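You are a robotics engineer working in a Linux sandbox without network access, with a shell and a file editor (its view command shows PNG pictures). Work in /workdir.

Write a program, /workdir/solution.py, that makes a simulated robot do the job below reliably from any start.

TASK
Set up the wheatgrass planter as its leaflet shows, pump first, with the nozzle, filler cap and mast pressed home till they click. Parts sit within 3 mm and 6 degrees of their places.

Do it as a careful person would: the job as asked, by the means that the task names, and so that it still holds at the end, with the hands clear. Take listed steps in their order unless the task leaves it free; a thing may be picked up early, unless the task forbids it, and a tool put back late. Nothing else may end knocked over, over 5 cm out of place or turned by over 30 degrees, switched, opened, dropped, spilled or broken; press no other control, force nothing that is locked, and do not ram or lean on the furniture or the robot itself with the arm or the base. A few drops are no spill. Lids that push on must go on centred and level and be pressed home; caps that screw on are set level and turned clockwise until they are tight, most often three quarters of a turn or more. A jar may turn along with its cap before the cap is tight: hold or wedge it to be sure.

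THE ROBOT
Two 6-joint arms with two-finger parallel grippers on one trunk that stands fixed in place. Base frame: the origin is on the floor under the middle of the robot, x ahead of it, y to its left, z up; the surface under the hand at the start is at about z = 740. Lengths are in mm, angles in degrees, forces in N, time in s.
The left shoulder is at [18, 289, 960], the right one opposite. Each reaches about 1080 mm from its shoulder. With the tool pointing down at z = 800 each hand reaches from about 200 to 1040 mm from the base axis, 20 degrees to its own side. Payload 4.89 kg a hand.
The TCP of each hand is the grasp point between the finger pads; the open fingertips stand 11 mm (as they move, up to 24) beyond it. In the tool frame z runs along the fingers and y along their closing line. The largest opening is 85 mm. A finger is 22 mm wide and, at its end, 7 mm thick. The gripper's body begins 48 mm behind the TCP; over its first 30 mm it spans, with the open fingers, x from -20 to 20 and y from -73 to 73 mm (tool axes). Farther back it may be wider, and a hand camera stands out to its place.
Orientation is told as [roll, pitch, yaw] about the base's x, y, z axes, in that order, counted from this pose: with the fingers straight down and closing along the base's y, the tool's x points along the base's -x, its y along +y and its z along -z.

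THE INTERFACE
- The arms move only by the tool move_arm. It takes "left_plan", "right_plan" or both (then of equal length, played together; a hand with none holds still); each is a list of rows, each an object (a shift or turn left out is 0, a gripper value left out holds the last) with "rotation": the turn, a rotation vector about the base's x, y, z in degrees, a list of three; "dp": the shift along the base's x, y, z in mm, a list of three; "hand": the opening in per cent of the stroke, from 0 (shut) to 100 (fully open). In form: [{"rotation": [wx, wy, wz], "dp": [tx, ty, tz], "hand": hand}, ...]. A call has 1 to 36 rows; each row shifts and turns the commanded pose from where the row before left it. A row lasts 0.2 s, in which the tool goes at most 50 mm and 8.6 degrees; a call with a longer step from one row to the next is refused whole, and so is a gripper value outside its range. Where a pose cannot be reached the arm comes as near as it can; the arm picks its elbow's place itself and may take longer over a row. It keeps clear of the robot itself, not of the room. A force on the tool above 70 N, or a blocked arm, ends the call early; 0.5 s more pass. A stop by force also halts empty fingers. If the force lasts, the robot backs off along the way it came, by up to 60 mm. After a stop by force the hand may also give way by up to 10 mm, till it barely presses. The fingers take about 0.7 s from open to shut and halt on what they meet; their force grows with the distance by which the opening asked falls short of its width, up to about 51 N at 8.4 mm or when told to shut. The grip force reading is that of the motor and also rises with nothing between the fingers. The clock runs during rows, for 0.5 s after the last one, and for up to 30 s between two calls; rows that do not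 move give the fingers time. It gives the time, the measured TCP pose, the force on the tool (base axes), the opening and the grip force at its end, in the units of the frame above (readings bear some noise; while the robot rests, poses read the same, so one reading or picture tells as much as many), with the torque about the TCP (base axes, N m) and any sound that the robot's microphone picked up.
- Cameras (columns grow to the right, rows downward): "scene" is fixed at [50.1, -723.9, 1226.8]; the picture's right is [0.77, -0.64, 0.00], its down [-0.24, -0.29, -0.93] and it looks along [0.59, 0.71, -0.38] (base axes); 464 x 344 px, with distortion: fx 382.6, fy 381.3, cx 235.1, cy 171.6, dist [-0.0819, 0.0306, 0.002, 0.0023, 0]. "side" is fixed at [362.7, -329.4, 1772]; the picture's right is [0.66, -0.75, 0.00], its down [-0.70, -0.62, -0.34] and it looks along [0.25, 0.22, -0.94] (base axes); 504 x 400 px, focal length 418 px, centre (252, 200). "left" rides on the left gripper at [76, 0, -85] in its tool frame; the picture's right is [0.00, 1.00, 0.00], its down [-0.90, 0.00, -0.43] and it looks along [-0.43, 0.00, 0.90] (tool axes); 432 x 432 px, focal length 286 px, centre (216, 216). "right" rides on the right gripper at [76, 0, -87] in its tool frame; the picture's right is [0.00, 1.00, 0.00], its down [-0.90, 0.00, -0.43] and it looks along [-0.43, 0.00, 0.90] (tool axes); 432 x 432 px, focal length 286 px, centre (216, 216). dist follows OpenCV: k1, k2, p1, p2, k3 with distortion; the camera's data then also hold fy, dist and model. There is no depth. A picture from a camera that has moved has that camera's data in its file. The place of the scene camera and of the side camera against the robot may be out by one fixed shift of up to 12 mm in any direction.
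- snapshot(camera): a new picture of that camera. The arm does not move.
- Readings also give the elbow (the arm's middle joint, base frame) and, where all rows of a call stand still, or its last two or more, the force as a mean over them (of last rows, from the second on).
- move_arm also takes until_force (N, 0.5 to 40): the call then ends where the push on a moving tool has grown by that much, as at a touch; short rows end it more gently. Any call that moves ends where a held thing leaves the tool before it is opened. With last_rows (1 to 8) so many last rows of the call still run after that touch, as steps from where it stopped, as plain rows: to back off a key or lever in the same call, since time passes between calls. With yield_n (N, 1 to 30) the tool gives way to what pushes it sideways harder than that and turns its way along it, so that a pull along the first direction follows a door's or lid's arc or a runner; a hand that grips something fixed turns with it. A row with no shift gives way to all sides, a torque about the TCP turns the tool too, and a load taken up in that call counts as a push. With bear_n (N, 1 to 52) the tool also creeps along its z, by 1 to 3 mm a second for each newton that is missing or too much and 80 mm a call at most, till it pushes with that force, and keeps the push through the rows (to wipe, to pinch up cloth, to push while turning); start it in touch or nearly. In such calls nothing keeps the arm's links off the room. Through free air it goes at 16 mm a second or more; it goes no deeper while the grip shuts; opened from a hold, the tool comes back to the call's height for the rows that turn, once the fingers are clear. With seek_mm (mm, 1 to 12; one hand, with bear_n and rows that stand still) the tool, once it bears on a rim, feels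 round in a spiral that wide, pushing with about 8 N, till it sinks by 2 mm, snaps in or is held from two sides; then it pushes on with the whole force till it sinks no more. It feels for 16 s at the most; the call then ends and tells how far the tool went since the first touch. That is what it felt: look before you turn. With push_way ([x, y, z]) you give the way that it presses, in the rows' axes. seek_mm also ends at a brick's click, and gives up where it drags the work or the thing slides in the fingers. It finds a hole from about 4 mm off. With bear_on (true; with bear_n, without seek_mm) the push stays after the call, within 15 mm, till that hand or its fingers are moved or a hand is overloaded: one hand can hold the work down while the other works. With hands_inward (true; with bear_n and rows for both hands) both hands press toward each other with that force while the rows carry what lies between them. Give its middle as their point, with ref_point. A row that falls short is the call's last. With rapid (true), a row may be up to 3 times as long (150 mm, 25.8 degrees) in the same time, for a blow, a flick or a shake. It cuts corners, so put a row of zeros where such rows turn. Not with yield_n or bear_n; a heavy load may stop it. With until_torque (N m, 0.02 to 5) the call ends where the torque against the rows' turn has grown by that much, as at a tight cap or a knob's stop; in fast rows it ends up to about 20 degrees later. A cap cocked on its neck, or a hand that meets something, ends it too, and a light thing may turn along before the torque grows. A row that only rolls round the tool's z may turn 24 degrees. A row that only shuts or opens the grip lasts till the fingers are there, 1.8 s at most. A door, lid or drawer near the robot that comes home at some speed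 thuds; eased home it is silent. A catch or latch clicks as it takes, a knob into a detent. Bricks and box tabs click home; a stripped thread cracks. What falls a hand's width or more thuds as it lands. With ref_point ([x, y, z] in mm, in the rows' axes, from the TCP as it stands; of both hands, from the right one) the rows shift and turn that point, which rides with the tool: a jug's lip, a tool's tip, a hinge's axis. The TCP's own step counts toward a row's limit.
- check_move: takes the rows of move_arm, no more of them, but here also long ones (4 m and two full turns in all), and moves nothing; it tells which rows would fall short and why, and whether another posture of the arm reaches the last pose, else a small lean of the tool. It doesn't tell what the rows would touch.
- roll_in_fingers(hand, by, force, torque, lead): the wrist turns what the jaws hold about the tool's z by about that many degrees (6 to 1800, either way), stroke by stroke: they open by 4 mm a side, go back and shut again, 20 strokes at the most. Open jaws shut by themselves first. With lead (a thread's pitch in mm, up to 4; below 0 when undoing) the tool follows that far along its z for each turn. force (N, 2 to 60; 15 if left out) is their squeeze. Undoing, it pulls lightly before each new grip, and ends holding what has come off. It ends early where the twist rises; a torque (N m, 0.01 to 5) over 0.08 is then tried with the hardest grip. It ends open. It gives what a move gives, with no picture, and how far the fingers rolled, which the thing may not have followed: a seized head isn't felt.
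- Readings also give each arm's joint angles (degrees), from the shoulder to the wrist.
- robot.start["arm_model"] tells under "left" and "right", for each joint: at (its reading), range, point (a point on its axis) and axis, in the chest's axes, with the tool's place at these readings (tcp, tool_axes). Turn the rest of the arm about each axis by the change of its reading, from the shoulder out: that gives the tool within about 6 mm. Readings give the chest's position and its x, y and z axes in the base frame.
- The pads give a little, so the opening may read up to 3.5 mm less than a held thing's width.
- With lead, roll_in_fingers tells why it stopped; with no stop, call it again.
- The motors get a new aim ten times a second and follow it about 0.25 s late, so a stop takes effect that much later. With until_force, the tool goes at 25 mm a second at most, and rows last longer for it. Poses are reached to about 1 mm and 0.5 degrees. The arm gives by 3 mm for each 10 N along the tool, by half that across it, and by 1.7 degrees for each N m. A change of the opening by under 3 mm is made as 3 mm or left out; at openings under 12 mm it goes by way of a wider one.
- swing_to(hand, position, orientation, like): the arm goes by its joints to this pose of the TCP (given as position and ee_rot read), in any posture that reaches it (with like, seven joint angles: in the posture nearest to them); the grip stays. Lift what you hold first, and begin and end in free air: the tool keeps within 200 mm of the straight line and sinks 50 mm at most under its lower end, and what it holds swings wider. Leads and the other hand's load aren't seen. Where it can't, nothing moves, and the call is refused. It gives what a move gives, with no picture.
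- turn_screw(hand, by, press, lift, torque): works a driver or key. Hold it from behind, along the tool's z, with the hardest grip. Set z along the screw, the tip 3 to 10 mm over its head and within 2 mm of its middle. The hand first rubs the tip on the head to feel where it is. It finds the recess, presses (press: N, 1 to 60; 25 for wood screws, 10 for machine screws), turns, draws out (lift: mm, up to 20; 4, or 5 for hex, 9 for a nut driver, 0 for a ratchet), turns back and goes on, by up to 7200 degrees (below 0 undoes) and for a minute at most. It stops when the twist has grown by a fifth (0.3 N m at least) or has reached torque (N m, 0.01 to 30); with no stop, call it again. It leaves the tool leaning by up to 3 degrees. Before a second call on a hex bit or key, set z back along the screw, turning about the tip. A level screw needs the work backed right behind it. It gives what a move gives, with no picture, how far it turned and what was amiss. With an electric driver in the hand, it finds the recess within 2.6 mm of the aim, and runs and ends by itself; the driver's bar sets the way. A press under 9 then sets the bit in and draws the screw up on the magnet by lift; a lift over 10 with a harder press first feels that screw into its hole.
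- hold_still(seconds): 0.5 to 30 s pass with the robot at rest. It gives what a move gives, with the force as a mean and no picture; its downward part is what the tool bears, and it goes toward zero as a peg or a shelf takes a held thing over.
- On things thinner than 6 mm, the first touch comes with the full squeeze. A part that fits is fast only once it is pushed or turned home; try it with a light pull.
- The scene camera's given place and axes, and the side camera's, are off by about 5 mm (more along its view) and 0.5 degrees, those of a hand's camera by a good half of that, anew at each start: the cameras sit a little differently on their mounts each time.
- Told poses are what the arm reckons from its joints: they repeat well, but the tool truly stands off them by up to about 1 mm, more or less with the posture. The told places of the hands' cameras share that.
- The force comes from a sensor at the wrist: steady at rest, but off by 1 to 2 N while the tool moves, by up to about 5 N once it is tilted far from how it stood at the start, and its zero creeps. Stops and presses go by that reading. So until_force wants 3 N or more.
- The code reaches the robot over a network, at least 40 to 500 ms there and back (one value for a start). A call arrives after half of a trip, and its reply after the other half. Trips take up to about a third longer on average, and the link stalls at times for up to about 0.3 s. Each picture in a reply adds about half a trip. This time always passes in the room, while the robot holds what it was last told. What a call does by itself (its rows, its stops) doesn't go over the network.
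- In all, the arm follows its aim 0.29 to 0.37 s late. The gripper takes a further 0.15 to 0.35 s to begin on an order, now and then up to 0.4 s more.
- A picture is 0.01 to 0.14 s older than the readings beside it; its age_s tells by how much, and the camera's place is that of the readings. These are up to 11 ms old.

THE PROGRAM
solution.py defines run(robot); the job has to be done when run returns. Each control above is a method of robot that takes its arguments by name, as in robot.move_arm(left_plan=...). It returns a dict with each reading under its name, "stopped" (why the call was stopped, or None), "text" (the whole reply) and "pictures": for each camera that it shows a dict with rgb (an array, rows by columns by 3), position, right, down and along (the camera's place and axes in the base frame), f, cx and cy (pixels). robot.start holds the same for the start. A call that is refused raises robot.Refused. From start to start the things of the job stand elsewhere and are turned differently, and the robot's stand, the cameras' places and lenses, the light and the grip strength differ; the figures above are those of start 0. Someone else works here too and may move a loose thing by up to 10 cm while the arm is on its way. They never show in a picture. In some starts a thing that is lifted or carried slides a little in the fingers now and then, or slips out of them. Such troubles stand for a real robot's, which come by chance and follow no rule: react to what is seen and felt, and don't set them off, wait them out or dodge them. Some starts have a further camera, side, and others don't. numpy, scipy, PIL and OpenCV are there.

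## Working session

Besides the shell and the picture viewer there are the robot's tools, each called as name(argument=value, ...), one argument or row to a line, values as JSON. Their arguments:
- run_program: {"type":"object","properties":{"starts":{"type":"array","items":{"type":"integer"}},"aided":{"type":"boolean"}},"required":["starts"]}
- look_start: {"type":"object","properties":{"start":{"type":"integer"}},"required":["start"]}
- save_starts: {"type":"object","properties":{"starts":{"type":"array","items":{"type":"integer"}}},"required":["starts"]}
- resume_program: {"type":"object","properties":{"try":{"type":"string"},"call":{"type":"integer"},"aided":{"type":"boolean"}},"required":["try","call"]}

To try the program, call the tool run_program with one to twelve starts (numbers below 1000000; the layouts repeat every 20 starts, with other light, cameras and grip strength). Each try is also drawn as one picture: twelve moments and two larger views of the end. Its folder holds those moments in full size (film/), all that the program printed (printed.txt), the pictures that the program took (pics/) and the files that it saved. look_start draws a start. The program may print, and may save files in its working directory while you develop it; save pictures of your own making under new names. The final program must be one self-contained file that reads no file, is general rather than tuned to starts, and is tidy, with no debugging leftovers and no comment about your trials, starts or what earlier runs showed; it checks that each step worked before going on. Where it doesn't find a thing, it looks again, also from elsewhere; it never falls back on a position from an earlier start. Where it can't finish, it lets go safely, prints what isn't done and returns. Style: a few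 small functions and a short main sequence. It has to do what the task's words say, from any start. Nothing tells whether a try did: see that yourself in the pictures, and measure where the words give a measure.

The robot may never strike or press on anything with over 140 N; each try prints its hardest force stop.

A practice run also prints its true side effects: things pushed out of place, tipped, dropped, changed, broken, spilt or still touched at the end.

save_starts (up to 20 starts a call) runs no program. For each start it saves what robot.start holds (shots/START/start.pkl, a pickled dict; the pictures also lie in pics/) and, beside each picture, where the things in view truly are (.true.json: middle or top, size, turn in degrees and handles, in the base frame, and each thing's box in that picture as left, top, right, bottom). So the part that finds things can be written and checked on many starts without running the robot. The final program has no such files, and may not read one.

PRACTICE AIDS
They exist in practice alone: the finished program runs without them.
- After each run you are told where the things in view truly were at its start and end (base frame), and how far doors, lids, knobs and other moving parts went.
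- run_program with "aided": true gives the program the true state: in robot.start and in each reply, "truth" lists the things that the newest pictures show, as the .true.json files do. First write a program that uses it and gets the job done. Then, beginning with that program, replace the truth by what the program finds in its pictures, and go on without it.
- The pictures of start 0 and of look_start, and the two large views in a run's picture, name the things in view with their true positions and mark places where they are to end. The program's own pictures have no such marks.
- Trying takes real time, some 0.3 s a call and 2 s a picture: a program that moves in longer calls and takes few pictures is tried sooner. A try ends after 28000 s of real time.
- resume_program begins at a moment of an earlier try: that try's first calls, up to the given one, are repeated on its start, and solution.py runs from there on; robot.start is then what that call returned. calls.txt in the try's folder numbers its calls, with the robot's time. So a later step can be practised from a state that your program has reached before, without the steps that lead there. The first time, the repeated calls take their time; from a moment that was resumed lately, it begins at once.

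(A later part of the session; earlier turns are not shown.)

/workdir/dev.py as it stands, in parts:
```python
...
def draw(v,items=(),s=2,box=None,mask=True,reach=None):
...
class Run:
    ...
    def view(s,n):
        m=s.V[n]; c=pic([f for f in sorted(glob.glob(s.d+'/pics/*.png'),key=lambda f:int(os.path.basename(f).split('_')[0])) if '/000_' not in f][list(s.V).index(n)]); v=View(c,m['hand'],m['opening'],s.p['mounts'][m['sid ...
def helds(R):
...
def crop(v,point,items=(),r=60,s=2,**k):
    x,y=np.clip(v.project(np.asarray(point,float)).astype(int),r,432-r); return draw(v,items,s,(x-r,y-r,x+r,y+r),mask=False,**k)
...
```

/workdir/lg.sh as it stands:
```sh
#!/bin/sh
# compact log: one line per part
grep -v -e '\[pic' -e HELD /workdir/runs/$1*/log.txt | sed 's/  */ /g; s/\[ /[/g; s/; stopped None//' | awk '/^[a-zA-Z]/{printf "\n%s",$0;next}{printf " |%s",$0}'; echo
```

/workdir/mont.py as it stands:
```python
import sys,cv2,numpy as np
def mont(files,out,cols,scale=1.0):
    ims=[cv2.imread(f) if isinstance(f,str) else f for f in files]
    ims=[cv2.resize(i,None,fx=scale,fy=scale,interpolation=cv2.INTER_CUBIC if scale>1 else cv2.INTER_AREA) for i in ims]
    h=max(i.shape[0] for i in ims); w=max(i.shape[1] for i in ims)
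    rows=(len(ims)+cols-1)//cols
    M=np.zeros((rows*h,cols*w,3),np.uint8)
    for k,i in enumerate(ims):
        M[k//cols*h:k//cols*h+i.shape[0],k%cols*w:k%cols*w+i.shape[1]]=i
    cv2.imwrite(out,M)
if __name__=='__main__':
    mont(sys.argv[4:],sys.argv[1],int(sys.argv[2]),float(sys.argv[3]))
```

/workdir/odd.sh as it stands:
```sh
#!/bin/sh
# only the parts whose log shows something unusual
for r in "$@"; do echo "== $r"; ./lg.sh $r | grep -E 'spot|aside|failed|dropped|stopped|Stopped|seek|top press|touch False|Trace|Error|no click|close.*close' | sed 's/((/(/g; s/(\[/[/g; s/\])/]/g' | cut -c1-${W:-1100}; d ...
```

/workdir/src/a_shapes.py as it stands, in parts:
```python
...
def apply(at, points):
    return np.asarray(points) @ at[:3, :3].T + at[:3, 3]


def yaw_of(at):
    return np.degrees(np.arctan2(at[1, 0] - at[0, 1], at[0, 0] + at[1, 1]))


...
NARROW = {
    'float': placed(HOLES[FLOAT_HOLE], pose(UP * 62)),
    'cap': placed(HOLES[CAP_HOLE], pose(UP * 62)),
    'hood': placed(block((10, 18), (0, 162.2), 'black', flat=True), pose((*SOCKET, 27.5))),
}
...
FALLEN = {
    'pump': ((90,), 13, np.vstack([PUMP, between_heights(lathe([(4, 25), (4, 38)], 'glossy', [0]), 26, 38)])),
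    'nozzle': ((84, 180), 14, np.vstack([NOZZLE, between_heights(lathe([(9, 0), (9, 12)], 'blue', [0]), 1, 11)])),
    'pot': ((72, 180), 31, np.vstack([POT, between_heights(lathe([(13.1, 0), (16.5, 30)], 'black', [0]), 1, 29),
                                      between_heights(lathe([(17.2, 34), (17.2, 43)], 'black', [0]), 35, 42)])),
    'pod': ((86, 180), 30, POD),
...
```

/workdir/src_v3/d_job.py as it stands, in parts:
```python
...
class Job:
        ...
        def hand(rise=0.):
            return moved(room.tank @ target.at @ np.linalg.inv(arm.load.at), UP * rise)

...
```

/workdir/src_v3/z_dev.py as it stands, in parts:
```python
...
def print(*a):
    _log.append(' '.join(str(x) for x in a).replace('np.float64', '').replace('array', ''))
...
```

```bash
cd /workdir && cat src/d_job.py | sed -n 331,600p; cat src/z_dev.py dev.py rooms.py ed.py
```

```text
        """The ways in which an arm can take a part, cheapest first: cost, pose, width and opening."""
        options, obstacles = [], self.room.obstacles(part)
        for at, width in grasps(part):
            load = Part(part.name, np.linalg.inv(at) @ part.at)
            rest = pose() if fit_to_place(load) else footing(load, width)
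            if rest is not None and arm.reaches(at) and arm.reaches(moved(at, UP * 50)):
                cost = (tilt_of(at) / (25 if part.upright else 300) + abs(arm.winding(at)) / 2000
                        + .5 * (not fit_to_place(load)) + tilt_of(rest) / 150
                        + 2 * any(close_to(at, other, 8, 25) for other in failed))
                if cost < min((option[0] for option in options), default=9) + .3:
                    options += [(cost + extra + 3 * self.room.risk(hand_boxes(width + spare), at, obstacles, 5),
                                 at, width, width + spare) for spare, extra in ((16, 0), (9, .2))]
        return sorted(options, key=lambda option: option[0])

    def plan_grasp(self, part, failed):
        """Chooses the arm and gives the hand's pose and opening for the safest way to take a part."""
        arms = sorted(self.arms, key=lambda arm: arm.wrist(pose(part.at[:3, 3]))[1] - 60 * (arm is self.arm))
        for arm in arms:
            for cost, at, width, opening in self.options(part, arm, failed)[:24]:
                if self.use(arm).confirms(at):
                    note(f'  plan {cost:.2f} lean {tilt_of(at):.0f}')
                    return at, opening
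        raise Trouble(f'the {part.name} is out of reach')

    def grip(self, part, at, width):
        """Comes down around a part and shuts the fingers on it; tells whether they hold it."""
        arm, start, opening = self.arm, self.arm.aim, self.arm.opening
        arm.move(moved(at, UP * (start[2, 3] - at[2, 3])))
        if not arm.lower(start[2, 3] - at[2, 3]) or arm.at[2, 3] < at[2, 3] + 1.5:
            arm.open_to(width - part.kind.squeeze)
            if arm.gripping and -4.5 < arm.opening - width < 3:
                held = np.linalg.inv(arm.at) @ part.at
                held[1, 3] -= (np.linalg.inv(arm.at) @ at)[1, 3]    # the fingers centre it
                arm.load = Part(part.name, held)
                return True
            arm.open_to(opening)
        note('  grip failed', (arm.at - at)[:3, 3].round(1))
        arm.rise(start[2, 3])
        return False

    def pick(self, part):
        failed = []
        for _ in range(8):
            planned, opening = self.plan_grasp(part, failed)
            clearance = part.points()[:, 2].max() + 14 - sag(planned, opening, slice(1))
            try:
                self.travel(self.arm.drawn_in(moved(planned, UP * clearance)), opening)
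            except Blocked:
                note('  blocked', self.arm.at[:3, 3].round())
                failed.append(planned)
                self.arm.rise(self.arm.at[2, 3] + 60)
                continue
            if self.refind(part, self.arm.look()):
                at, width = min(grasps(part), key=lambda way: apart(way[0], planned) + angle_between(way[0], planned))
                if not close_to(at, planned, 6, 15):
                    continue
                if self.grip(part, at, width):
                    self.room.take(part)
                    return
                failed.append(at)
            self.room.loose.remove(part)
            part = self.find(part.name, part.at)
        raise Trouble(f'the {part.name} could not be taken')

    def set_aside(self):
        """Puts the load on a free place of the table, as upright as the hand can bring it."""
        arm, room, load, options = self.arm, self.room, self.arm.load, []
        rest, obstacles, opening = footing(load, arm.opening), room.obstacles(), arm.opening + 14
        for place in room.free_places(arm.at) if rest is not None else []:
            for yaw in range(0, 360, 30):
                part = Part(load.name, place @ pose(yaw=yaw) @ rest)
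                at = part.at @ np.linalg.inv(load.at)
                if arm.reaches(moved(at, UP * 80)) and arm.reaches(at) and arm.reaches(pose(place[:3, 3] + UP * 120)):
                    cost = room.risk(hand_boxes(opening), at, obstacles, 12) + abs(arm.winding(at) - arm.winding(arm.at)) / 900
                    if tilt_of(rest) == 90:
                        cost += min((option[0] for option in self.options(part, arm)), default=9)
                    options.append((cost, at, part))
        for cost, at, part in sorted(options, key=lambda option: option[0])[:24]:
            if arm.confirms(at):
                note(f'  aside {cost:.2f}', part.at[:3, 3].round(), round(tilt_of(part.at)), round(tilt_of(at)))
                self.travel(moved(at, UP * 25))
                arm.lower(27 if part.upright else 25, 4)
                arm.open_to(opening)
                arm.rise(at[2, 3] + 80)
                room.loose.append(part)
                return part
        raise Trouble(f'there is no room to put the {load.name} down')

    # ------------------------------------------------------------ placing

    def plan_place(self, seat):
        """The load with that pose in the planter's frame which leaves most room for the hand."""
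        arm, room, load, options = self.arm, self.room, self.arm.load, []
        obstacles, period = room.obstacles(), load.kind.period
        for yaw in range(0, 360, period) if period else yaw_of(load.at) + np.arange(0, 360, 15):
            at = room.tank @ pose(seat, yaw) @ np.linalg.inv(load.at)
            if arm.reaches(at):
                cost = room.risk(hand_boxes(arm.opening + 8), at, obstacles, 3)
                options.append((cost + abs(wrap(yaw_of(at) - yaw_of(room.tank))) / 500, yaw))
        return Part(load.name, pose(seat, min(options)[1])) if options else None

    def regard_load(self, view):
        """Corrects the load's pose for a slide between the fingers."""
        arm = self.arm
        shape, at = TENON if arm.load.name == 'mast' else arm.load.kind.shape, arm.at @ arm.load.at
        seen = fit(shape, at, [view], LOOSE[2:3], (10, 3, 1.5))
        before, after = score(shape, at, [view]), score(shape, seen, [view])
        note('  HELD', arm.load.at.round(3).tolist())
        note(f'  held {before:.2f} {after:.2f} {seen[2, 3] - at[2, 3]:.1f}')
        if abs(seen[2, 3] - at[2, 3]) > 2 and after > max(before + .15, .45):
            arm.load.at = np.linalg.inv(arm.at) @ seen

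    def seat_pose(self, target, rise=0.):
        """The hand's pose with the load in its seat, or that far over it."""
        return moved(self.room.tank @ target.at @ np.linalg.inv(self.arm.load.at), UP * rise)

    def gap(self, target):
        return self.arm.at[2, 3] - self.seat_pose(target)[2, 3]

    def aim_at(self, target):
        """Brings the load over its seat, after a look at both."""
        arm, entry = self.arm, target.kind.entry
        over = self.seat_pose(target, max(entry + 25, self.room.table + 190 - self.seat_pose(target)[2, 3]))
        past_lamp = apply(pose(yaw=yaw_of(over)), (95 if target.name == 'hood' else 0, 0, 0))
        self.travel(arm.drawn_in(moved(over, past_lamp)))
        view = arm.look()
        self.regard_load(view)
        if target.name != 'hood':
            self.sight_planter([view])
        if target.name in NARROW:
            self.sight_seat(target.name, view)
        if apart(arm.at, self.seat_pose(target)) > 5:
            self.travel(self.seat_pose(target, entry + 25))

    def insert(self, target):
        """Lowers the load into its seat by touch, trying around it if it catches; tells whether it is in."""
        arm, kind = self.arm, target.kind
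        arm.clicked, inside = False, 12 if kind.clicks else min(kind.entry / 2, 10)
        for shift in PROBES:
            start = moved(self.seat_pose(target, kind.entry + 10), shift)
            arm.move(moved(start, UP * (arm.at[2, 3] - start[2, 3])), start)
            touched = arm.lower(kind.entry + 16)
            note('  touch', touched, (arm.at - self.seat_pose(target))[:3, 3].round(1))
            if not touched or self.gap(target) > kind.entry + 10:
                return False
            if self.gap(target) > (inside if kind.clicks else 2.5):
                arm.press(9)
                note('  press', (arm.at - self.seat_pose(target))[:3, 3].round(1))
            if self.gap(target) > inside:
                self.regard_load(arm.look())
            if self.gap(target) <= inside:
                return True
            arm.rise(start[2, 3])
        return False

    def press_home(self, target):
        """Presses a part with the shut fingertips till it clicks; tells whether it is down."""
        arm = self.arm
        top = pose(apply(self.room.tank @ target.at, UP * (target.kind.height + fingertip(0))), yaw_of(arm.at))
        for force in (44, 52):
            arm.move(moved(top, UP * 45), moved(top, UP * 22), opening=0)
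            arm.lower(26)
            arm.press(force)
            note('  top press', arm.clicked, (arm.at - top)[:3, 3].round(1))
            gap = arm.at[2, 3] - top[2, 3]
            arm.rise(max(self.room.table + 190, top[2, 3] + 45))
            if arm.clicked:
                break
        return arm.clicked or gap < 1

    def is_seated(self, target, views):
        shape, at = SEATED.get(target.name, target.kind.shape), self.room.tank @ target.at
        if target.name == 'pod':    # its brown is lost against the pot, but its seeds are not
            note('  seated', shows(views, apply(at, SEEDS), 'yellow').mean().round(2))
            return shows(views, apply(at, SEEDS), 'yellow').mean() > .1
        seen = fit(shape, at, views, LEVEL[:3 if target.kind.period else 2], (3, 1.5))
        note(f'  seated {score(shape, seen, views):.2f}', (seen - at)[:2, 3].round(1))
        return score(shape, seen, views) > .5 and close_to(seen, at, 4, 6)

    def place(self, target):
        """Sets the load in its seat and lets go; tells whether it is seen there."""
        arm, room, kind = self.arm, self.room, target.kind
        for _ in range(3):
            self.aim_at(target)
            if self.insert(target):
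                break
            arm.rise(arm.at[2, 3] + kind.entry + 25)
            self.sight_planter(self.look_around(room.tank), False)
        else:
            raise Trouble(f'the {target.name} does not go into its seat')
        if kind.clicks:
            arm.press(35)
            note('  push', arm.clicked, (arm.at - self.seat_pose(target))[:3, 3].round(1))
        arm.open_to(arm.opening + 8)
        arm.rise(max(room.table + 190, (room.tank @ target.at)[2, 3] + kind.height + 55))
        if kind.clicks and not (arm.clicked or self.press_home(target)):
            return False
        room.fitted.append(target)
        view = arm.look()
        if target.name not in ('mast', 'hood'):
            self.sight_planter([view])
        if self.is_seated(target, [view]) or self.is_seated(target, self.look_around(room.tank @ target.at)):
            return True
        room.fitted.remove(target)
        return False

    def install(self, name, seat):
        room = self.room
        for _ in range(8):
            known = [part for part in room.loose if part.name == name]
            self.pick(min(known, key=lambda part: (not part.upright, part.at[1, 3])) if known else self.find(name))
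            try:
                target = self.plan_place(seat) if fit_to_place(self.arm.load) else None
                if target is None:
                    self.set_aside()
                elif self.place(target):
                    return
                else:
                    self.find(name, room.tank @ target.at)
            except Dropped as drop:
                note('  dropped at', drop.at[:3, 3].round())
                self.find(name, drop.at)
        raise Trouble(f'the {name} could not be fitted')

    def review(self):
        """Looks the planter over from the front for parts that have left their seats since."""
        views = [self.look_at(apply(self.room.tank, UP * 90), 320, yaw, -20) for yaw in (-15, 15)]
        self.sight_planter(views)
        return [part.name for part in self.room.fitted
                if part.name in ('dome', 'float', 'cap', 'hood') and not self.is_seated(part, views)]

    def stand_clear(self, errors):
        """Puts down what the hand still holds and takes the arm away."""
        with suppress(*errors):
            if self.arm.load:
                self.set_aside()
        with suppress(*errors):
            if self.arm.load:
                self.arm.lower(self.arm.at[2, 3] - self.room.table)
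                self.arm.open_to(self.arm.opening + 14)
            self.park(self.arm)


def run(robot):
    job, errors = Job(robot), (Trouble, robot.Refused)
    try:
        try:
            job.survey()
        except Trouble:
            job.survey(again=True)
        for name, seat in STEPS:
            note(name, seat)
            job.install(name, seat)
        note('review')
        astray = job.review()
        print(f'No longer seen in place: {", ".join(astray)}.' if astray else 'The planter is set up.')
    except errors as trouble:
        print(f'Stopped: {trouble}. Not fitted:', ', '.join(name for name, _ in STEPS[len(job.room.fitted):]))
    job.stand_clear(errors)


# ---- development harness (not in the final file)
import json as _json, time as _time, traceback as _tb, builtins as _b
_run = run
_log = []
def print(*a):
    _log.append(' '.join(str(x) for x in a).replace('np.float64', '').replace('array', ''))
note = print
class _Spy:
    def __init__(s, robot):
        s.r, s.start, s.Refused, s.n, s.calls = robot, robot.start, robot.Refused, 0, []
    def __getattr__(s, name):
        def call(**kw):
            r = getattr(s.r, name)(**kw); s.n += 1
            keep = {k: v for k, v in r.items() if k not in ('pictures', 'text', 'chest axes', 'chest position') and 'elbow' not in k}
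            s.calls.append(dict(n=s.n, name=name, log=len(_log), kw={k: (len(v) if 'plan' in k else v) for k, v in kw.items()},
                dp=[np.sum([r.get('dp', (0, 0, 0)) for r in v], 0).round(2) for k, v in kw.items() if 'plan' in k], **keep))
            if name == 'snapshot': _log.append('    [pic %d %s]' % (s.n, kw['camera']))
            if r.get('heard') or (r.get('stopped') and 'until_force' not in kw): _log.append('    [%d heard %s; stopped %s]' % (s.n, r.get('heard'), r.get('stopped')))
            return r
        return call
import pickle as _pk
_views = []
_look = Arm.look
def _look2(self):
    v = _look(self); _views.append(dict(n=self.robot.n, side=self.side, hand=self.at, opening=self.opening, mount=self.mount, room=_pk.dumps([(p.name, p.at) for p in _job[0].room.parts()]), table=_job[0].room.table)); return v
Arm.look = _look2
_job = []
_init = Job.__init__
def _init2(self, robot):
    _init(self, robot); _job.append(self)
Job.__init__ = _init2
def run(robot):
    spy = _Spy(robot); t0 = _time.time()
    try:
        _run(spy)
    except Exception:
        _log.append(_tb.format_exc())
    _json.dump(spy.calls, open('calls.json', 'w'), default=lambda o: np.asarray(o).tolist())
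    _pk.dump(dict(views=_views, mounts={a.side: a.mount for a in _job[0].arms}, clutter=_job[0].room.clutter, table=_job[0].room.table), open('views.pkl', 'wb'))
    open('log.txt', 'w').write('\n'.join(_log) + '\n')
    _b.print('\n'.join([l for l in _log if not l.startswith('    [pic')][-2:]), '| calls', spy.n, 'real %.0f s' % (_time.time() - t0))
import glob,json,sys,time,os,numpy as np,cv2
from mont import mont
src=''.join(open(f).read() for f in sorted(glob.glob('/workdir/src/[a-y]_*.py')))
note=print
exec(compile(src,'solution','exec'))
def pic(f):
    f=f.replace('.png','').replace('.json','')
    c=json.load(open(f+'.json')); c['rgb']=cv2.imread(f+'.png')[:,:,::-1].copy(); return c
def handpose(p,r):
    m=pose(p); m[:3,:3]=Rotation.from_euler('xyz',r,degrees=True).as_matrix(); return m
def view_of(f,w=85,mount=np.zeros(6)):
    c=pic(f); h='left' if 'left' in f else 'right'
    A=np.stack([c['right'],c['down'],c['along']],1)
    B=np.stack([[0,1,0],[.9,0,.43]/np.hypot(.9,.43),[.43,0,-.9]/np.hypot(.9,.43)],1)
    H=np.eye(4); H[:3,:3]=Rotation.from_matrix(A@B.T).as_matrix(); H[:3,3]=np.array(c['position'])-H[:3,:3]@[-76,0,86]
    v=View(c,H,w,mount); v.rgb=c['rgb']; v.name=f; return v
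def draw(v,items=(),s=2,box=None,mask=True,reach=None):
    im=cv2.resize(v.rgb[:,:,::-1],None,fx=s,fy=s,interpolation=cv2.INTER_CUBIC)
    if mask:
        cs,_=cv2.findContours(cv2.resize(v.free,None,fx=s,fy=s,interpolation=cv2.INTER_NEAREST),cv2.RETR_LIST,cv2.CHAIN_APPROX_SIMPLE); cv2.drawContours(im,cs,-1,(0,255,255),1)
    for shape,at in items:
        sh=placed(shape,at)
        P=v.project(outline(sh,np.zeros((1,3)),v)[1])
        for u,w in P*s:
            if abs(u)<5000 and abs(w)<5000: cv2.circle(im,(int(u),int(w)),1,(0,0,255),-1)
        if reach:
            for u,w in edges(sh,v,reach)[1]*s: cv2.circle(im,(int(u),int(w)),1,(0,255,0),-1)
    if box is not None: im=im[max(box[1],0)*s:box[3]*s,max(box[0],0)*s:box[2]*s]
    return im
import pickle
class Run:
    def __init__(s,d):
        s.d=d=glob.glob(f'/workdir/runs/{d}*')[0]; s.calls=json.load(open(d+'/calls.json')); s.p=pickle.load(open(d+'/views.pkl','rb')); s.V={v['n']:v for v in s.p['views']}
    def view(s,n):
        m=s.V[n]; c=pic([f for f in sorted(glob.glob(s.d+'/pics/*.png'),key=lambda f:int(os.path.basename(f).split('_')[0])) if '/000_' not in f][list(s.V).index(n)]); v=View(c,m['hand'],m['opening'],s.p['mounts'][m['side']]); v.rgb=c['rgb']; v.parts=pickle.loads(m['room']); v.truth=s.calls[n-1].get('truth'); v.n=n; return v
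def helds(R):
    log=open(R.d+'/log.txt').read().split('\n'); out=[]; name=None; names=[]
    for l in log:
        if l[:1].isalpha() and '(' in l: name=l.split()[0]
        names.append(name)
    for c in R.calls:
        if c['name']=='snapshot' and c['log']+1<len(log) and 'HELD' in log[c['log']+1]:
            out.append((names[c['log']],c['n'],np.array(eval(log[c['log']+1][7:]))))
    return out
def tagged(R,tag):
    """call numbers of the snapshots whose next log line contains tag"""
    log=open(R.d+'/log.txt').read().split('\n')
    return [c['n'] for c in R.calls if c['name']=='snapshot' and c['log']+1<len(log) and tag in log[c['log']+1]]
def crop(v,point,items=(),r=60,s=2,**k):
    x,y=np.clip(v.project(np.asarray(point,float)).astype(int),r,432-r); return draw(v,items,s,(x-r,y-r,x+r,y+r),mask=False,**k)
def nearest_part(v,name):
    return min([at for n,at in v.parts if n==name],key=lambda at:apart(at,v.hand))
from dev import *
import dev
def room_of(r,k=4):
    f='/workdir/v/room_%s.pkl'%r
    room=Room()
    if not os.path.exists(f):
        R=Run(r); ns=list(R.V); views=[R.view(n) for n in ns[:k]+ns[k+4:2*k+4]]; room.table=R.p['table']
        room.loose=[Part('deck',[a for n,a in R.view(ns[2*k+8]).parts if n=='deck'][0])]; dev.note=lambda *a:0
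        room.stock(views); pickle.dump((room.table,room.tank,room.clutter,[(p.name,p.at) for p in room.loose]),open(f,'wb'))
    room.table,room.tank,room.clutter,L=pickle.load(open(f,'rb')); room.loose=[Part(*x) for x in L]
    j=Job.__new__(Job); j.room=room; return j
class A_(Arm):
    def __init__(s,side): s.side=side; s.sign=1 if side=='left' else -1; s.base=np.array([60,420*s.sign,960.])
A,B,C,D='src/a_shapes.py','src/b_vision.py','src/c_arm.py','src/d_job.py'
def sub(f,a,b):
    s=open(f).read(); assert s.count(a)==1,(f,s.count(a),a); open(f,'w').write(s.replace(a,b))
```

```bash
cd /workdir && ls runs | tail -12; W=1500 ./odd.sh 018_start34 018_start32 018_start28 018_start24
```

```text
017_start24
017_start25
017_start26
017_start27
017_start33
017_start34
018_start24
018_start25
018_start26
018_start28
018_start32
018_start34
== 018_start34
pump (-24, 0, 5) | plan 1.69 lean 24 | pump close [(0.86), [-2.5, 0.1], 0)] | aside 0.02 [450. -231. 740.] 0 24 | plan 0.02 lean 0 | pump close [(0.81), [0.5, 1.3], 0)] | held 0.80 0.75 0.3 | planter 1.00 [-0.6 0.1] 0.2 | touch True [0.1 0.6 -0.5] | planter 0.96 [0.3 0.3] 0.2 | seated 0.83 [-1.2 -0.4]
float (-32, -64, 32) | plan 0.02 lean 0 | float close [(1.0), [-0.8, 0.8], 0)] | held 0.86 0.96 1.0 | planter 0.80 [-0.2 -0.1] 0.2 | seat 0.73 [0.8 -1.6] | touch True [0.3 0. 37.8] | press [0.6 0.3 37.8] | held 0.79 0.93 1.3 | touch True [0.9 -0.2 38. ] | press [1.4 0.1 38. ] | held 0.93 1.00 1.0 | touch True [-1.3 0.1 37.6] | press [-1.3 0.4 37.5] | held 0.63 0.90 2.1 | touch True [0.9 0. 39.5] | press [0.5 0. 39.4] | held 1.00 0.99 -0.5 | touch True [-0.9 -0.1 39.4] | press [-1.2 -0.4 39.3] | held 0.96 1.00 -0.2 | touch True [-0.3 -0.1 39.4] | press [-0. 0.3 39.3] | held 1.00 1.00 -0.5 | touch True [0.1 -0.8 39.1] | press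 [0.3 -0.6 39. ] | held 1.00 1.00 -0.2 | touch True [1.7 -0.9 39.2] | press [2.2 -0.6 39.2] | held 1.00 1.00 0.1 | touch True [-1.7 0.3 38.7] | press [-1.5 0.4 38.6] | held 0.95 0.95 0.2 | touch True [0.5 1.6 38.3] | press [0.8 1.4 38.3] | held 1.00 0.99 0.5 | touch True [-1.6 -1.7 38.7] | press [-1.2 -1.5 38.7] | held 0.92 0.95 0.5 | touch True [-0.9 2. 37.5] | press [-0.3 1.6 37.1] | held 0.95 1.00 1.1 | touch True [-0.3 -1.7 38.3] | press [-0.1 -1.5 38.2] | held 0.92 0.86 0.9 | planter 0.81 [-0.5 1.5] 0.1 | held 0.93 0.96 0.8 | planter 0.83 [-0. -0.2] 0.2 | seat 0.74 [0.9 -0.6] | touch True [0. 0.3 37.5] | press [0.4 0.5 36.2] | held 0.59 0.94 2.0 | touch True [-0.1 -0.8 37.5] | press [0.5 0.1 36.9] | held 0.74 0.92 1.7 | touch True [-1.5 -0.3 37. ] | press [-0.6 0.5 36. ] | held 0.55 0.91 1.8 | touch True [-0.6 -0.4 36.4] | press [0.2 -0. 35.3] | held 0
== 018_start32
pump (-24, 0, 5) | plan 1.10 lean 0 | pump close [(0.76), [-0.7, -0.7], 0)] | aside 0.02 [360. 220. 740.] 0 0 | [50 heard None; stopped stopped in row 36 (right hand): the held thing left the tool; the commanded pose is now the measured one] | dropped at [360. 220. 809.] | spot pump [(0.48), [249., 84., 740.], 0)] | plan 0.00 lean 0 | pump close [(0.3), [0.6, 0.8], 0)] | spot pump [(0.43), [176., -6., 740.], 0)] | plan 0.00 lean 0 | pump close [(0.33), [0.3, -12.6], 0)] | spot pump [(0.35), [156., 149., 740.], 0)] | spot pump [(0.53), [343., 293., 740.], 0), (0.26), [646., -5., 744.], 0)] | plan 0.04 lean 0 | pump close [(0.46), [-2.7, 1.1], 0)] | grip failed [0.9 0.1 0.3] | spot pump [(0.57), [213., 152., 740.], 0)] | plan 0.00 lean 0 | pump close [(0.25), [0.7, 5.9], 0)] | spot pump [(0.44), [344., 299., 740.], 0)] | plan 0.05 lean 0 | pump close [(0.38), [-2.9, -3.6], 0)] | spot pump [(0.54), [340.,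 294., 740.], 0)] | plan 0.05 lean 0 | pump close [(0.47), [1.2, -1.8], 0)] | grip failed [1.6 0.5 -0.4] | spot pump [(0.57), [341., 294., 740.], 0)] | plan 0.51 lean 0 | pump close [(0.58), [2.4, -0.9], 0)] | aside 0.02 [360. 220. 740.] 0 1 | plan 0.05 lean 0 | pump close [(0.55), [0.7, 6.8], 0)] | plan 0.03 lean 0 | pump close [(0.45), [-1.8, -13.1], 0)] | spot pump [(0.52), [359., 221., 740.], 0)] | plan 0.05 lean 0 | pump close [(0.45), [-0.9, -0.7], 0)] | spot pump [(0.6), [487., 130., 740.], 0)] | plan 2.49 lean 0 | pump close [(0.56), [-13.8, 3.9], 0)] | plan 3.03 lean 0 
Stopped: the pump could not be taken. Not fitted: pump, nozzle, deck, pot, pot, pot, pot, pod, pod, pod, pod, dome, dome, dome, dome, float, cap, mast, hood
== 018_start28
cap (-32, 64, 62) | plan 0.02 lean 0 | cap close [(0.73), [-1.3, 1.5], 0)] | held 0.79 0.74 -0.4 | planter 0.78 [0.6 -1.1] 0.2 | seat 0.72 [2.4 0.2] | touch True [-0. 0.5 7.9] | push False [-0.6 1.2 -3.4] | [282 heard snap] | top press True [0.8 0.8 -1. ] | planter 0.94 [-2.1 0.6] 0.0 | seated 0.76 [0.7 0.5]
== 018_start24
pot (14, -32, 40) | plan 0.12 lean 0 | pot close [(0.37), [1.2, 0.4], 0)] | spot pot [(0.92), [584., -224., 740.], 0), (0.31), [627., -82., 822.], 72)] | plan 0.12 lean 0 | pot close [(0.76), [0.3, -0. ], 0)] | held 0.46 0.47 -0.2 | planter 0.85 [0.6 -0.3] 0.1 | touch True [0.1 0. -0.2] | planter 0.89 [-0. -0.2] 0.1 | seated 0.86 [-0.6 -0.3]
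cap (-32, 64, 62) | spot cap [(0.28), [1005., 424., 749.], 64), (0.0), [585., 150., 810.], 0)] | spot cap [(0.3), [741., -425., 749.], 64), (0.0), [595., 149., 810.], 0)]
Stopped: the cap is not to be seen. Not fitted: cap, mast, hood
```

```bash
cd /workdir && ./lg.sh 018_start34 | grep -E '^float|^cap|^mast|^hood|^review' | cut -c1-4500; echo; for s in 25 26 28; do ./lg.sh 018_start$s | grep -E '^float|^cap|^mast|^hood|^review' | cut -c1-900; done
```

```text
mast 0.67
hood 0.85
float 0.98
cap 0.94
float (-32, -64, 32) | plan 0.02 lean 0 | float close [((1.0), ([-0.8, 0.8]), 0)] | held 0.86 0.96 1.0 | planter 0.80 [-0.2 -0.1] 0.2 | seat 0.73 [0.8 -1.6] | touch True [0.3 0. 37.8] | press [0.6 0.3 37.8] | held 0.79 0.93 1.3 | touch True [0.9 -0.2 38. ] | press [1.4 0.1 38. ] | held 0.93 1.00 1.0 | touch True [-1.3 0.1 37.6] | press [-1.3 0.4 37.5] | held 0.63 0.90 2.1 | touch True [0.9 0. 39.5] | press [0.5 0. 39.4] | held 1.00 0.99 -0.5 | touch True [-0.9 -0.1 39.4] | press [-1.2 -0.4 39.3] | held 0.96 1.00 -0.2 | touch True [-0.3 -0.1 39.4] | press [-0. 0.3 39.3] | held 1.00 1.00 -0.5 | touch True [0.1 -0.8 39.1] | press [0.3 -0.6 39. ] | held 1.00 1.00 -0.2 | touch True [1.7 -0.9 39.2] | press [2.2 -0.6 39.2] | held 1.00 1.00 0.1 | touch True [-1.7 0.3 38.7] | press [-1.5 0.4 38.6] | held 0.95 0.95 0.2 | touch True [0.5 1.6 38.3] | press [0.8 1.4 38.3] | held 1.00 0.99 0.5 | touch True [-1.6 -1.7 38.7] | press [-1.2 -1.5 38.7] | held 0.92 0.95 0.5 | touch True [-0.9 2. 37.5] | press [-0.3 1.6 37.1] | held 0.95 1.00 1.1 | touch True [-0.3 -1.7 38.3] | press [-0.1 -1.5 38.2] | held 0.92 0.86 0.9 | planter 0.81 [-0.5 1.5] 0.1 | held 0.93 0.96 0.8 | planter 0.83 [-0. -0.2] 0.2 | seat 0.74 [0.9 -0.6] | touch True [0. 0.3 37.5] | press [0.4 0.5 36.2] | held 0.59 0.94 2.0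 | touch True [-0.1 -0.8 37.5] | press [0.5 0.1 36.9] | held 0.74 0.92 1.7 | touch True [-1.5 -0.3 37. ] | press [-0.6 0.5 36. ] | held 0.55 0.91 1.8 | touch True [-0.6 -0.4 36.4] | press [0.2 -0. 35.3] | held 0.29 0.98 3.1 | touch True [-1.6 -1.6 39.2] | press [-0.8 -1. 38.5] | held 0.89 0.90 0.0 | touch True [-1.3 0.3 38.8] | press [-0.6 0.4 38.8] | held 0.97 0.48 -1.1 | touch True [0.1 -0.5 38.2] | press [1. -0.8 37.9] | held 0.53 0.38 -0.8 | touch True [0.3 -0. 38.2] | press [1.8 -0.4 37.4] | held 0.48 0.42 -0.5 | touch True [-3.1 0.5 37.7] | press [-2.7 -0. 37.5] | held 0.37 0.37 -0.4 | touch True [-0.3 1. 37.2] | press [0.5 1.4 36.5] | held 0.43 0.40 -0.9 | touch True [-2.6 -2.3 35.7] | press [-1.1 -2. 34. ] | held 0.31 0.26 -0.6 | touch True [-1.5 1.7 33.5] | press [-0.7 1.1 31.4] | held 0.09 0.30 -1.2 | touch True [-0.7 -1.5 30.7] | press [-1.1 -1.3 13.9] | held 0.24 0.44 2.6 | planter 0.79 [-1.4 0.9] 0.0 | held 0.37 0.32 0.4 | planter 0.76 [-0.4 0. ] -0.0 | seat 0.26 [0.6 1.3] | touch True [0.9 0.3 7.3] | press [0.6 0.4 3.2] | planter 0.84 [-0.5 -0. ] 0.2 | seated 0.19 [1. 0.1] | seated 0.26 [1.5 0. ] | spot float [((0.67), ([601., 34., 818.]), 85)] | plan 1.58 lean 5 | float close [((0.66), ([-0.2, -0.2]), 85)] | aside 0.00 [434. -51. 752.] 90 10 | plan 0.62 lean 35 | float close [((0.22), ([38.6, -3.6]), 0)] | spot float [((0.7), ([434., -52., 748.]), 85)] | plan 0.60 lean 30 | float close [((0.65), ([-0.3, -0.1]), 85)] | aside 0.03 [420. 99. 740.] 0 55 | plan 0.00 lean 0 | float close [((0.97), ([1. , -1.4]), 0)] | held 0.79 0.81 0.4 | planter 0.76 [1.5 -0.7] -0.1 | seat 0.65 [2. 0.5] | touch True [-0.4 0.1 37.9] | press [-0.4 0.2 -0.4] | planter 0.85 [-2.2 -0.5] -0.0 | seated 0.91 [1.1 -1. ]
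cap (-32, 64, 62) | plan 0.00 lean 0 | cap close [((0.82), ([1.7, 0.7]), 0)] | held 0.69 0.69 -0.2 | planter 0.81 [-0.4 0.5] 0.3 | seat 0.55 [1.4 -0.6] | touch True [-0.6 0.8 6.9] | [515 heard snap] | push True [-0.4 1.8 -4. ] | planter 0.92 [-1.4 1.3] 0.1 | seated 0.79 [0.8 -0.8]
mast (69, 0, 27.5) | plan 0.01 lean 0 | mast close [((0.71), ([-0.3, -0. ]), 0)] | held 0.46 0.47 0.1 | planter 0.97 [0.7 -1.3] -0.0 | touch True [0.5 0.3 0.8] | [534 heard snap] | push True [1.2 1.1 -13.1] | seated 0.88 [0.9 0.5]
hood (69, 0, 170) | plan 0.56 lean 8 | hood close [((0.8), ([0.8, 0.7]), 0)] | held 0.22 0.17 0.7 | seat 0.45 [-0.4 1. ] | touch True [0.3 0.6 -0.2] | seated 0.93 [-0.8 0.9]
review | planter 0.97 [-0.8 0.2] -0.2 | seated 0.82 [0.7 0.9] | seated 0.75 [0.3 1.7] | seated 0.83 [0.1 -0.8] | seated 0.80 [0.3 1.1] | seated 0.99 [2.2 -1.7] | seated 0.94 [1.7 0.5] | seated 0.43 [0.5 -0.2]

mast 0.54
hood 0.85
float 0.97
cap 0.90
float (-32, -64, 32) | plan 0.01 lean 0 | float close [((1.0), ([-0.5, -0.2]), 0)] | held 1.00 1.00 -0.1 | planter 0.91 [0.3 -1.9] 0.0 | seat 0.91 [1.4 -0.3] | touch True [-1.1 0.9 0.6] | planter 0.94 [-1.7 0.3] 0.1 | seated 0.91 [0.6 -1.1]
cap (-32, 64, 62) | plan 0.48 lean 8 | cap close [((0.85), ([2.3, -1.3]), 0)] | held 0.51 0.57 0.6 | planter 0.82 [0.1 0.7] -0.1 | seat 0.80 [1.1 -1.9] | touch True [0.5 -1.6 7.9] | push False [1.9 -0.1 7.8] | [279 heard snap] | top press True [1.6 1. -0.9] | planter 0.92 [-0.8 2.2] -0.0 | seated 0.60 [0.8 -0.1]
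mast (69, 0, 27.5) | plan 0.01 lean 0 | mast close [((0.68), ([0.2, -0.1]), 0)] | held 0.51 0.26 -1.3 | planter 0.80 [-0.2 1.3] 0.0 | touch True [-0.2 0.7 30.8] | press [-0.5 0.7 1.3] | [299 heard snap] | push True [-0.1 0.3 -0.5] | seated 0.73 [0.1 0. ]
hood (69, 0, 170) | plan 0.12 lean 0 | hood close [((0.36), ([-5.7, -0.6]), 0)] | spot hood [((0.9), ([825., 363., 740.]), 0)] | plan 0.12 lean 0 | hood close [((0.88), ([0., 0.]), 0)] | held 0.04 0.04 0.1 | seat 0.44 [-0.5 1.7] | touch True [0.7 0.8 0.3] | seated 0.98 [-0.5 -0.1]
review | planter 0.95 [-0.5 -0.3] 0.0 | seated 0.74 [0.5 1.5] | seated 0.79 [0.5 0.6] | seated 0.87 [0.8 0.1] | seated 0.98 [0.8 -0. ] | seated 0.97 [1.5 -0.6] | seated 0.94 [2. 0.] | seated 0.45 [-0.3 -0.3]
mast 0.68
hood 0.78
float 0.91
cap 0.86
float (-32, -64, 32) | plan 0.00 lean 0 | float close [((1.0), ([-0.6, 0. ]), 0)] | held 0.85 0.87 -0.7 | planter 0.86 [0.5 -0.6] 0.4 | seat 0.70 [1.2 -0.1] | touch True [-0.4 0. 36.8] | press [-0.3 0.5 0.2] | planter 0.94 [-0.9 0.2] -0.0 | seated 0.88 [1.1 -1.5]
cap (-32, 64, 62) | plan 0.00 lean 0 | cap close [((0.71), ([-1.4, -2.2]), 0)] | held 0.47 0.41 -0.8 | planter 0.78 [-0.3 1. ] -0.0 | seat 0.68 [1.8 -2. ] | touch True [0.2 -0.6 8.2] | push False [-0.2 1.7 -0.5] | [294 heard snap] | top press True [0. 0.4 0.2] | planter 0.97 [-1. 1.7] -0.1 | seated 0.62 [1. -0.8]
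mast (69, 0, 27.5) | plan 0.01 lean 0 | mast close [((0.71), ([-1.9, -1. ]), 0)] | held 0.35 0.36 -1.2 | planter 0.91 [-0.7 -0.1] -0.1 | touch True [-0.9 0.6 0.5] | [312 heard snap] | push True [-0.4 0.6 -0.8] | seated 0.74 [-1.1 -0.3]
hood (69, 0, 170) | plan 0.41 lean 0 | hood close [((0.59), ([1.4, -0.5]), 0)] | held 0.74 0.75 0.2 | seat 0.25 [0.6 -0.9] | touch True [-0.4 0.6 17.1] | press [-0.4 0.5 0.3] | seated 0.98 [-0.7 -0.9]
review | planter 0.97 [-1.2 0.3] -0.3 | seated 0.78 [-0.5 -0. ] | seated 0.83 [0.5 -1.6] | seated 0.89 [0.8 -1.3] | seated 0.91 [2.2 -0.4] | seated 0.99 [2.2 -2. ] | seated 0.87 [1.7 -0.3] | seated 0.25 [-0.7 -1. ]
mast 0.72
hood 0.84
float 0.99
cap 0.90
float (-32, -64, 32) | plan 0.20 lean 0 | float close [((1.0), ([-1.1, 0.8]), 0)] | held 0.92 0.95 -0.9 | planter 0.76 [-1.5 0.6] 0.2 | seat 0.60 [1.8 -0.2] | touch True [0.6 0.1 37.7] | press [0.7 0.1 37.7] | held 1.00 0.98 -0.3 | touch True [0.5 0.1 37.8] | press [0.9 0.3 37.8] | held 1.00 1.00 -0.1 | touch True [-0.7 -0.4 -0.4] | planter 0.92 [-1.9 0.6] 0.2 | seated 1.00 [1. -0.6]
cap (-32, 64, 62) | plan 0.02 lean 0 | cap close [((0.73), ([-1.3, 1.5]), 0)] | held 0.79 0.74 -0.4 | planter 0.78 [0.6 -1.1] 0.2 | seat 0.72 [2.4 0.2] | touch True [-0. 0.5 7.9] | push False [-0.6 1.2 -3.4] | [282 heard snap] | top press True [0.8 0.8 -1. ] | planter 0.94 [-2.1 0.6] 0.0 | seated 0.76 [0.7 0.5]
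mast (69, 0, 27.5) | plan 0.00 lean 0 | mast close [((0.78), ([-0.9, -0.3]), 0)] | held 0.48 0.37 -0.9 | planter 0.92 [1.1 0. ] -0.0 | touch True [-0.2 0.8 0.9] | [300 heard snap] | push True [0.7 0.2 -14.2] | seated 0.70 [-1.2 -0.4]
hood (69, 0, 170) | plan 0.14 lean 0 | hood close [((0.82), ([1.2, -0.7]), 0)] | held 0.15 0.15 0.0 | seat 0.29 [0.7 -0.6] | touch True [0.8 -0.5 17.4] | press [1.2 -0.4 17. ] | held 0.18 0.19 0.3 | touch True [0.1 -0.2 18.6] | press [1.2 -0. 16.8] | held 0.20 0.19 0.5 | touch True [-2.3 -0.1 20. ] | press [-2.6 0.1 20. ] | held 0.19 0.20 0.6 | touch True [1. 0.8 17.1] | press [1. 0.9 16.9] | held 0.16 0.14 0.7 | touch True [-0.6 -0.9 18.9] | press [-0. -0.8 18.1] | held 0.21 0.20 0.4 | touch True [-1.6 0.9 20. ] | press [-1.9 1. 19.9] | held 0.20 0.20 0.2 | touch True [0.9 -0.1 17.2] | press [1. -0.5 17. ] | held 0.20 0.20 0.3 | touch True [1.7 -0.1 -0.2] | seated 1.00 [0.4 0.4]
review | planter 0.97 [-1. 0.] -0.1 | seated 0.86 [0.7 1.6] | seated 0.89 [-0.4 0.7] | seated 0.90 [1.4 -0.2] | seated 0.89 [0.8 -0. ] | seated 0.99 [2.1 0.4] | seated 0.94 [1.9 -0.3] | seated 0.51 [-0.3 -0.2]
```

```bash
cd /workdir && grep -v HELD runs/018_start32/log.txt | head -60 | cut -c1-200
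```

```text
    [pic 4 left]
    [pic 6 left]
    [pic 8 left]
    [pic 10 left]
    [pic 12 left]
    [pic 14 left]
    [pic 16 left]
    [pic 18 left]
    [pic 20 left]
    [pic 27 right]
    [pic 29 right]
    [pic 31 right]
    [pic 33 right]
    [pic 35 right]
    [pic 37 right]
    [pic 39 right]
    [pic 41 right]
    [pic 43 right]
table 739.9 [-3.1 -2.3 -2.  -0.4  0.3 -0. ] [-0.4 -0.7  8.8 -0.4  0.2  0. ]
tank 0.83
leaflet 0.97
mast 0.62
hood 0.83
pot 0.89 0.89 0.87 0.79
pod 0.93 0.92 0.90 0.77
dome 0.94 0.92 0.89 0.86
float 0.88
cap 0.90
nozzle 0.98
pump 0.72
pump (-24, 0, 5)
  plan 1.10 lean 0
    [pic 46 right]
  pump close [((0.76), ([-0.7, -0.7]), 0)]
  aside 0.02 [360. 220. 740.] 0 0
    [50 heard None; stopped stopped in row 36 (right hand): the held thing left the tool; the commanded pose is now the measured one]
  dropped at [360. 220. 809.]
    [pic 52 right]
    [pic 54 right]
  spot pump [((0.48), ([249.,  84., 740.]), 0)]
  plan 0.00 lean 0
    [pic 57 left]
  pump close [((0.3), ([0.6, 0.8]), 0)]
    [pic 59 left]
    [pic 61 left]
  spot pump [((0.43), ([176.,  -6., 740.]), 0)]
  plan 0.00 lean 0
    [pic 63 left]
  pump close [((0.33), ([  0.3, -12.6]), 0)]
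    [pic 65 left]
    [pic 67 left]
  spot pump [((0.35), ([156., 149., 740.]), 0)]
    [pic 70 left]
    [pic 72 left]
    [pic 74 left]
    [pic 76 left]
    [pic 78 left]
    [pic 81 right]
    [pic 83 right]
    [pic 85 right]
```

```bash
cd /workdir && export OMP_NUM_THREADS=1 OPENBLAS_NUM_THREADS=1 && cat > t1.py <<'E'
from dev import *
R=Run('018_start32')
ims=[]
for n in (46,52,54,57):
    v=R.view(n); print(n,v.hand[:3,3].round(),[(t['name'],t.get('middle'),t.get('turn')) for t in (v.truth or []) if 'pump' in t['name']])
    ims.append(draw(v,s=1))
for c in R.calls[46:53]: print(c['n'],c['name'],c['kw'],c.get('right_position'),c.get('right_grip_width'),c.get('heard'))
mont(ims,'v/a.png',2,1.3)
E
python3 t1.py
```

```text
46 [ 895. -186.  814.] [('black water pump', None, None)]
52 [370. 161. 980.] [('black water pump', None, None)]
54 [369. 281. 980.] [('black water pump', None, None)]
57 [249.  84. 813.] [('black water pump', None, None)]
47 move_arm {'right_plan': 1} [894.7, -185.5, 813.2] 42.4 None
48 move_arm {'right_plan': 10, 'until_force': 5} [894.8, -185.7, 775.4] 42.4 None
49 move_arm {'right_plan': 1} [894.8, -185.7, 775.5] 26.0 None
50 move_arm {'right_plan': 36} [360.1, 220.2, 845.0] 20.4 None
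51 move_arm {'right_plan': 12} [370.2, 160.6, 980.3] 85.3 None
52 snapshot {'camera': 'right'} None None None
53 move_arm {'right_plan': 7} [369.3, 280.6, 980.4] 85.3 None
```

View /workdir/v/a.png

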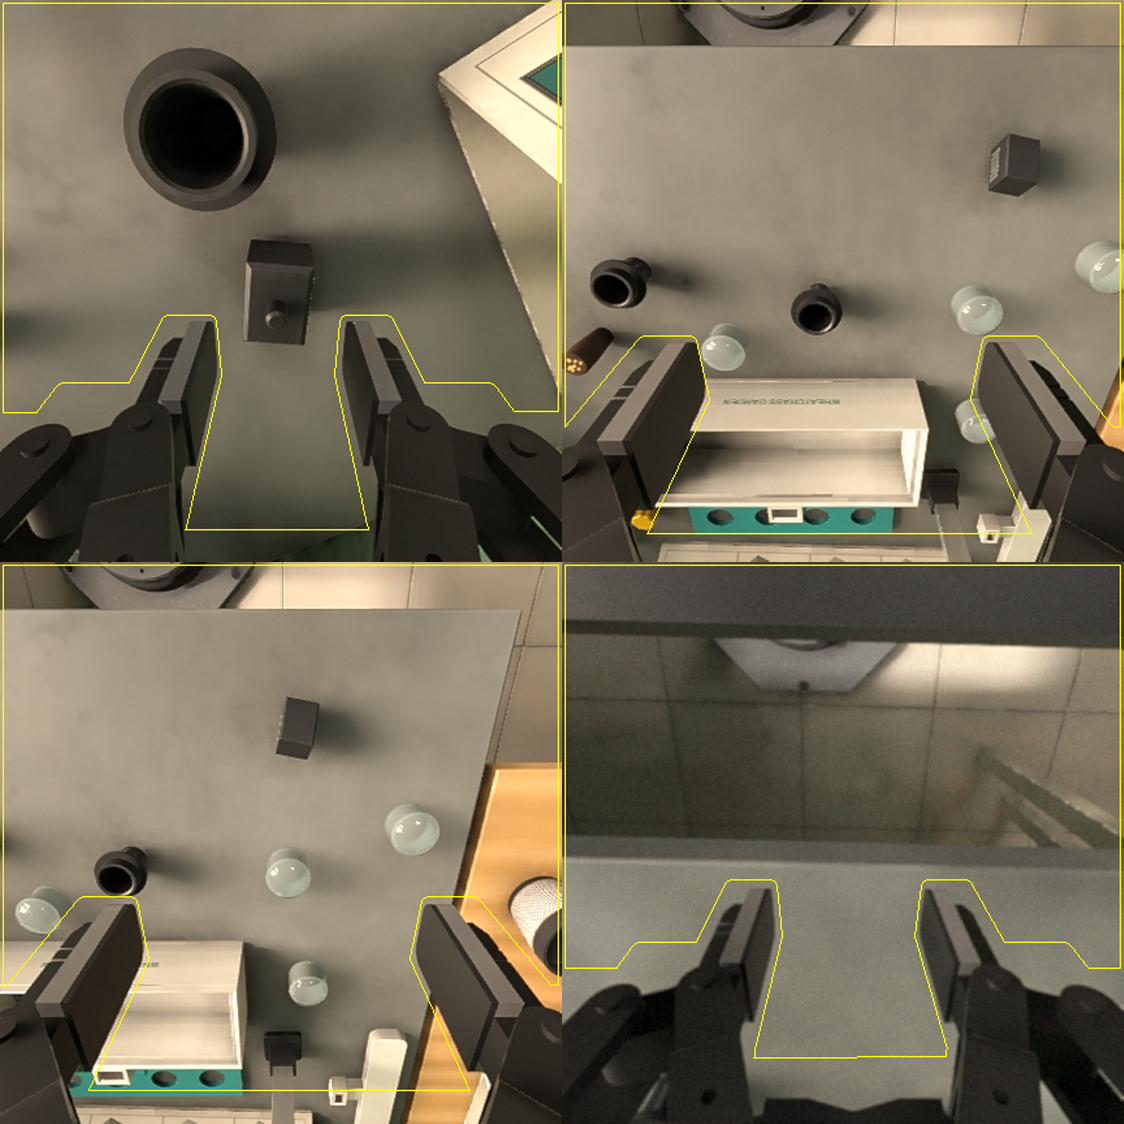

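```bash
cd /workdir && export OMP_NUM_THREADS=1 OPENBLAS_NUM_THREADS=1 && cat > t1.py <<'E'
from dev import *
R=Run('018_start34')
H=[h for h in helds(R) if h[0]=='float']
print([h[1] for h in H])
ims=[]
for name,n,at in [H[i] for i in (0,1,2,3,4,7,13,14,-1)]:
    v=R.view(n); a=v.hand@at
    print(n,v.hand[:3,3].round(1),round(yaw_of(v.hand)),at[:3,3].round(1),[ {k:t[k] for k in t if k not in('name','box','size')} for t in (v.truth or []) if 'float' in t['name'] or 'deck' in t['name']] )
    tank=[p for nm,p in v.parts if nm=='tank'][0]
    ims.append(crop(v,apply(a,(0,0,15)),[(FALLEN['float'][2],a),(NARROW['float'],tank)],r=60,s=4))
mont(ims,'v/a.png',3,.9)
E
python3 t1.py
```

```text
[271, 276, 282, 288, 294, 300, 306, 312, 318, 324, 330, 336, 342, 348, 356, 361, 367, 373, 379, 385, 391, 397, 403, 409, 415, 421, 427, 433, 441, 495]
271 [642.2  35.5 930.1] 0 [ -0.4   0.5 -63.7] [{'centre': [674.0, 99.0, 817.0], 'yaw': -90.0, 'tilt': 0, 'foot_top_z': [802.0, 832.0]}, {'centre': [644.0, 35.0, 893.0], 'yaw': 90.0, 'tilt': 0, 'foot_top_z': [866.0, 920.0]}]
276 [644.1  33.6 873.8] 0 [ -0.4   0.5 -63.7] [{'centre': [674.0, 99.0, 817.0], 'yaw': -90.0, 'tilt': 0, 'foot_top_z': [802.0, 832.0]}, {'centre': [645.0, 33.0, 837.0], 'yaw': 90.0, 'tilt': 0, 'foot_top_z': [810.0, 864.0]}]
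282 [644.9  33.4 874. ] 0 [ -0.4   0.5 -63.7] [{'centre': [674.0, 99.0, 817.0], 'yaw': -90.0, 'tilt': 0, 'foot_top_z': [802.0, 832.0]}, {'centre': [646.0, 33.0, 837.0], 'yaw': 90.0, 'tilt': 1, 'foot_top_z': [810.0, 864.0]}]
288 [642.2  33.7 873.5] 0 [ -0.4   0.5 -63.7] [{'centre': [674.0, 99.0, 817.0], 'yaw': -90.0, 'tilt': 0, 'foot_top_z': [802.0, 832.0]}, {'centre': [643.0, 33.0, 837.0], 'yaw': 90.0, 'tilt': 1, 'foot_top_z': [810.0, 864.0]}]
294 [644.   33.3 873.3] 0 [ -0.4   0.4 -61.6] [{'centre': [674.0, 99.0, 817.0], 'yaw': -90.0, 'tilt': 0, 'foot_top_z': [802.0, 832.0]}, {'centre': [645.0, 33.0, 837.0], 'yaw': 89.0, 'tilt': 1, 'foot_top_z': [810.0, 864.0]}]
312 [643.8  32.7 872.9] 0 [ -0.4   0.4 -61.6] [{'centre': [674.0, 99.0, 817.0], 'yaw': -90.0, 'tilt': 0, 'foot_top_z': [802.0, 832.0]}, {'centre': [644.0, 32.0, 837.0], 'yaw': 90.0, 'tilt': 2, 'foot_top_z': [809.0, 865.0]}]
348 [643.4  31.8 872.1] 0 [ -0.4   0.4 -61.6] [{'centre': [674.0, 99.0, 817.0], 'yaw': -90.0, 'tilt': 0, 'foot_top_z': [802.0, 832.0]}, {'centre': [642.0, 31.0, 837.0], 'yaw': 90.0, 'tilt': 9, 'foot_top_z': [809.0, 866.0]}]
356 [642.2  34.3 928.9] 0 [ -0.4   0.4 -61.6] [{'centre': [674.0, 99.0, 817.0], 'yaw': -90.0, 'tilt': 0, 'foot_top_z': [802.0, 832.0]}, {'centre': [640.0, 34.0, 894.0], 'yaw': 90.0, 'tilt': 9, 'foot_top_z': [866.0, 923.0]}]
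495 [641.1  34.7 930.7] 0 [ -0.    0.2 -65.5] [{'centre': [674.0, 101.0, 817.0], 'yaw': -90.0, 'tilt': 0, 'foot_top_z': [802.0, 832.0]}, {'centre': [641.0, 35.0, 892.0], 'yaw': 72.0, 'tilt': 1, 'foot_top_z': [865.0, 919.0]}]
```

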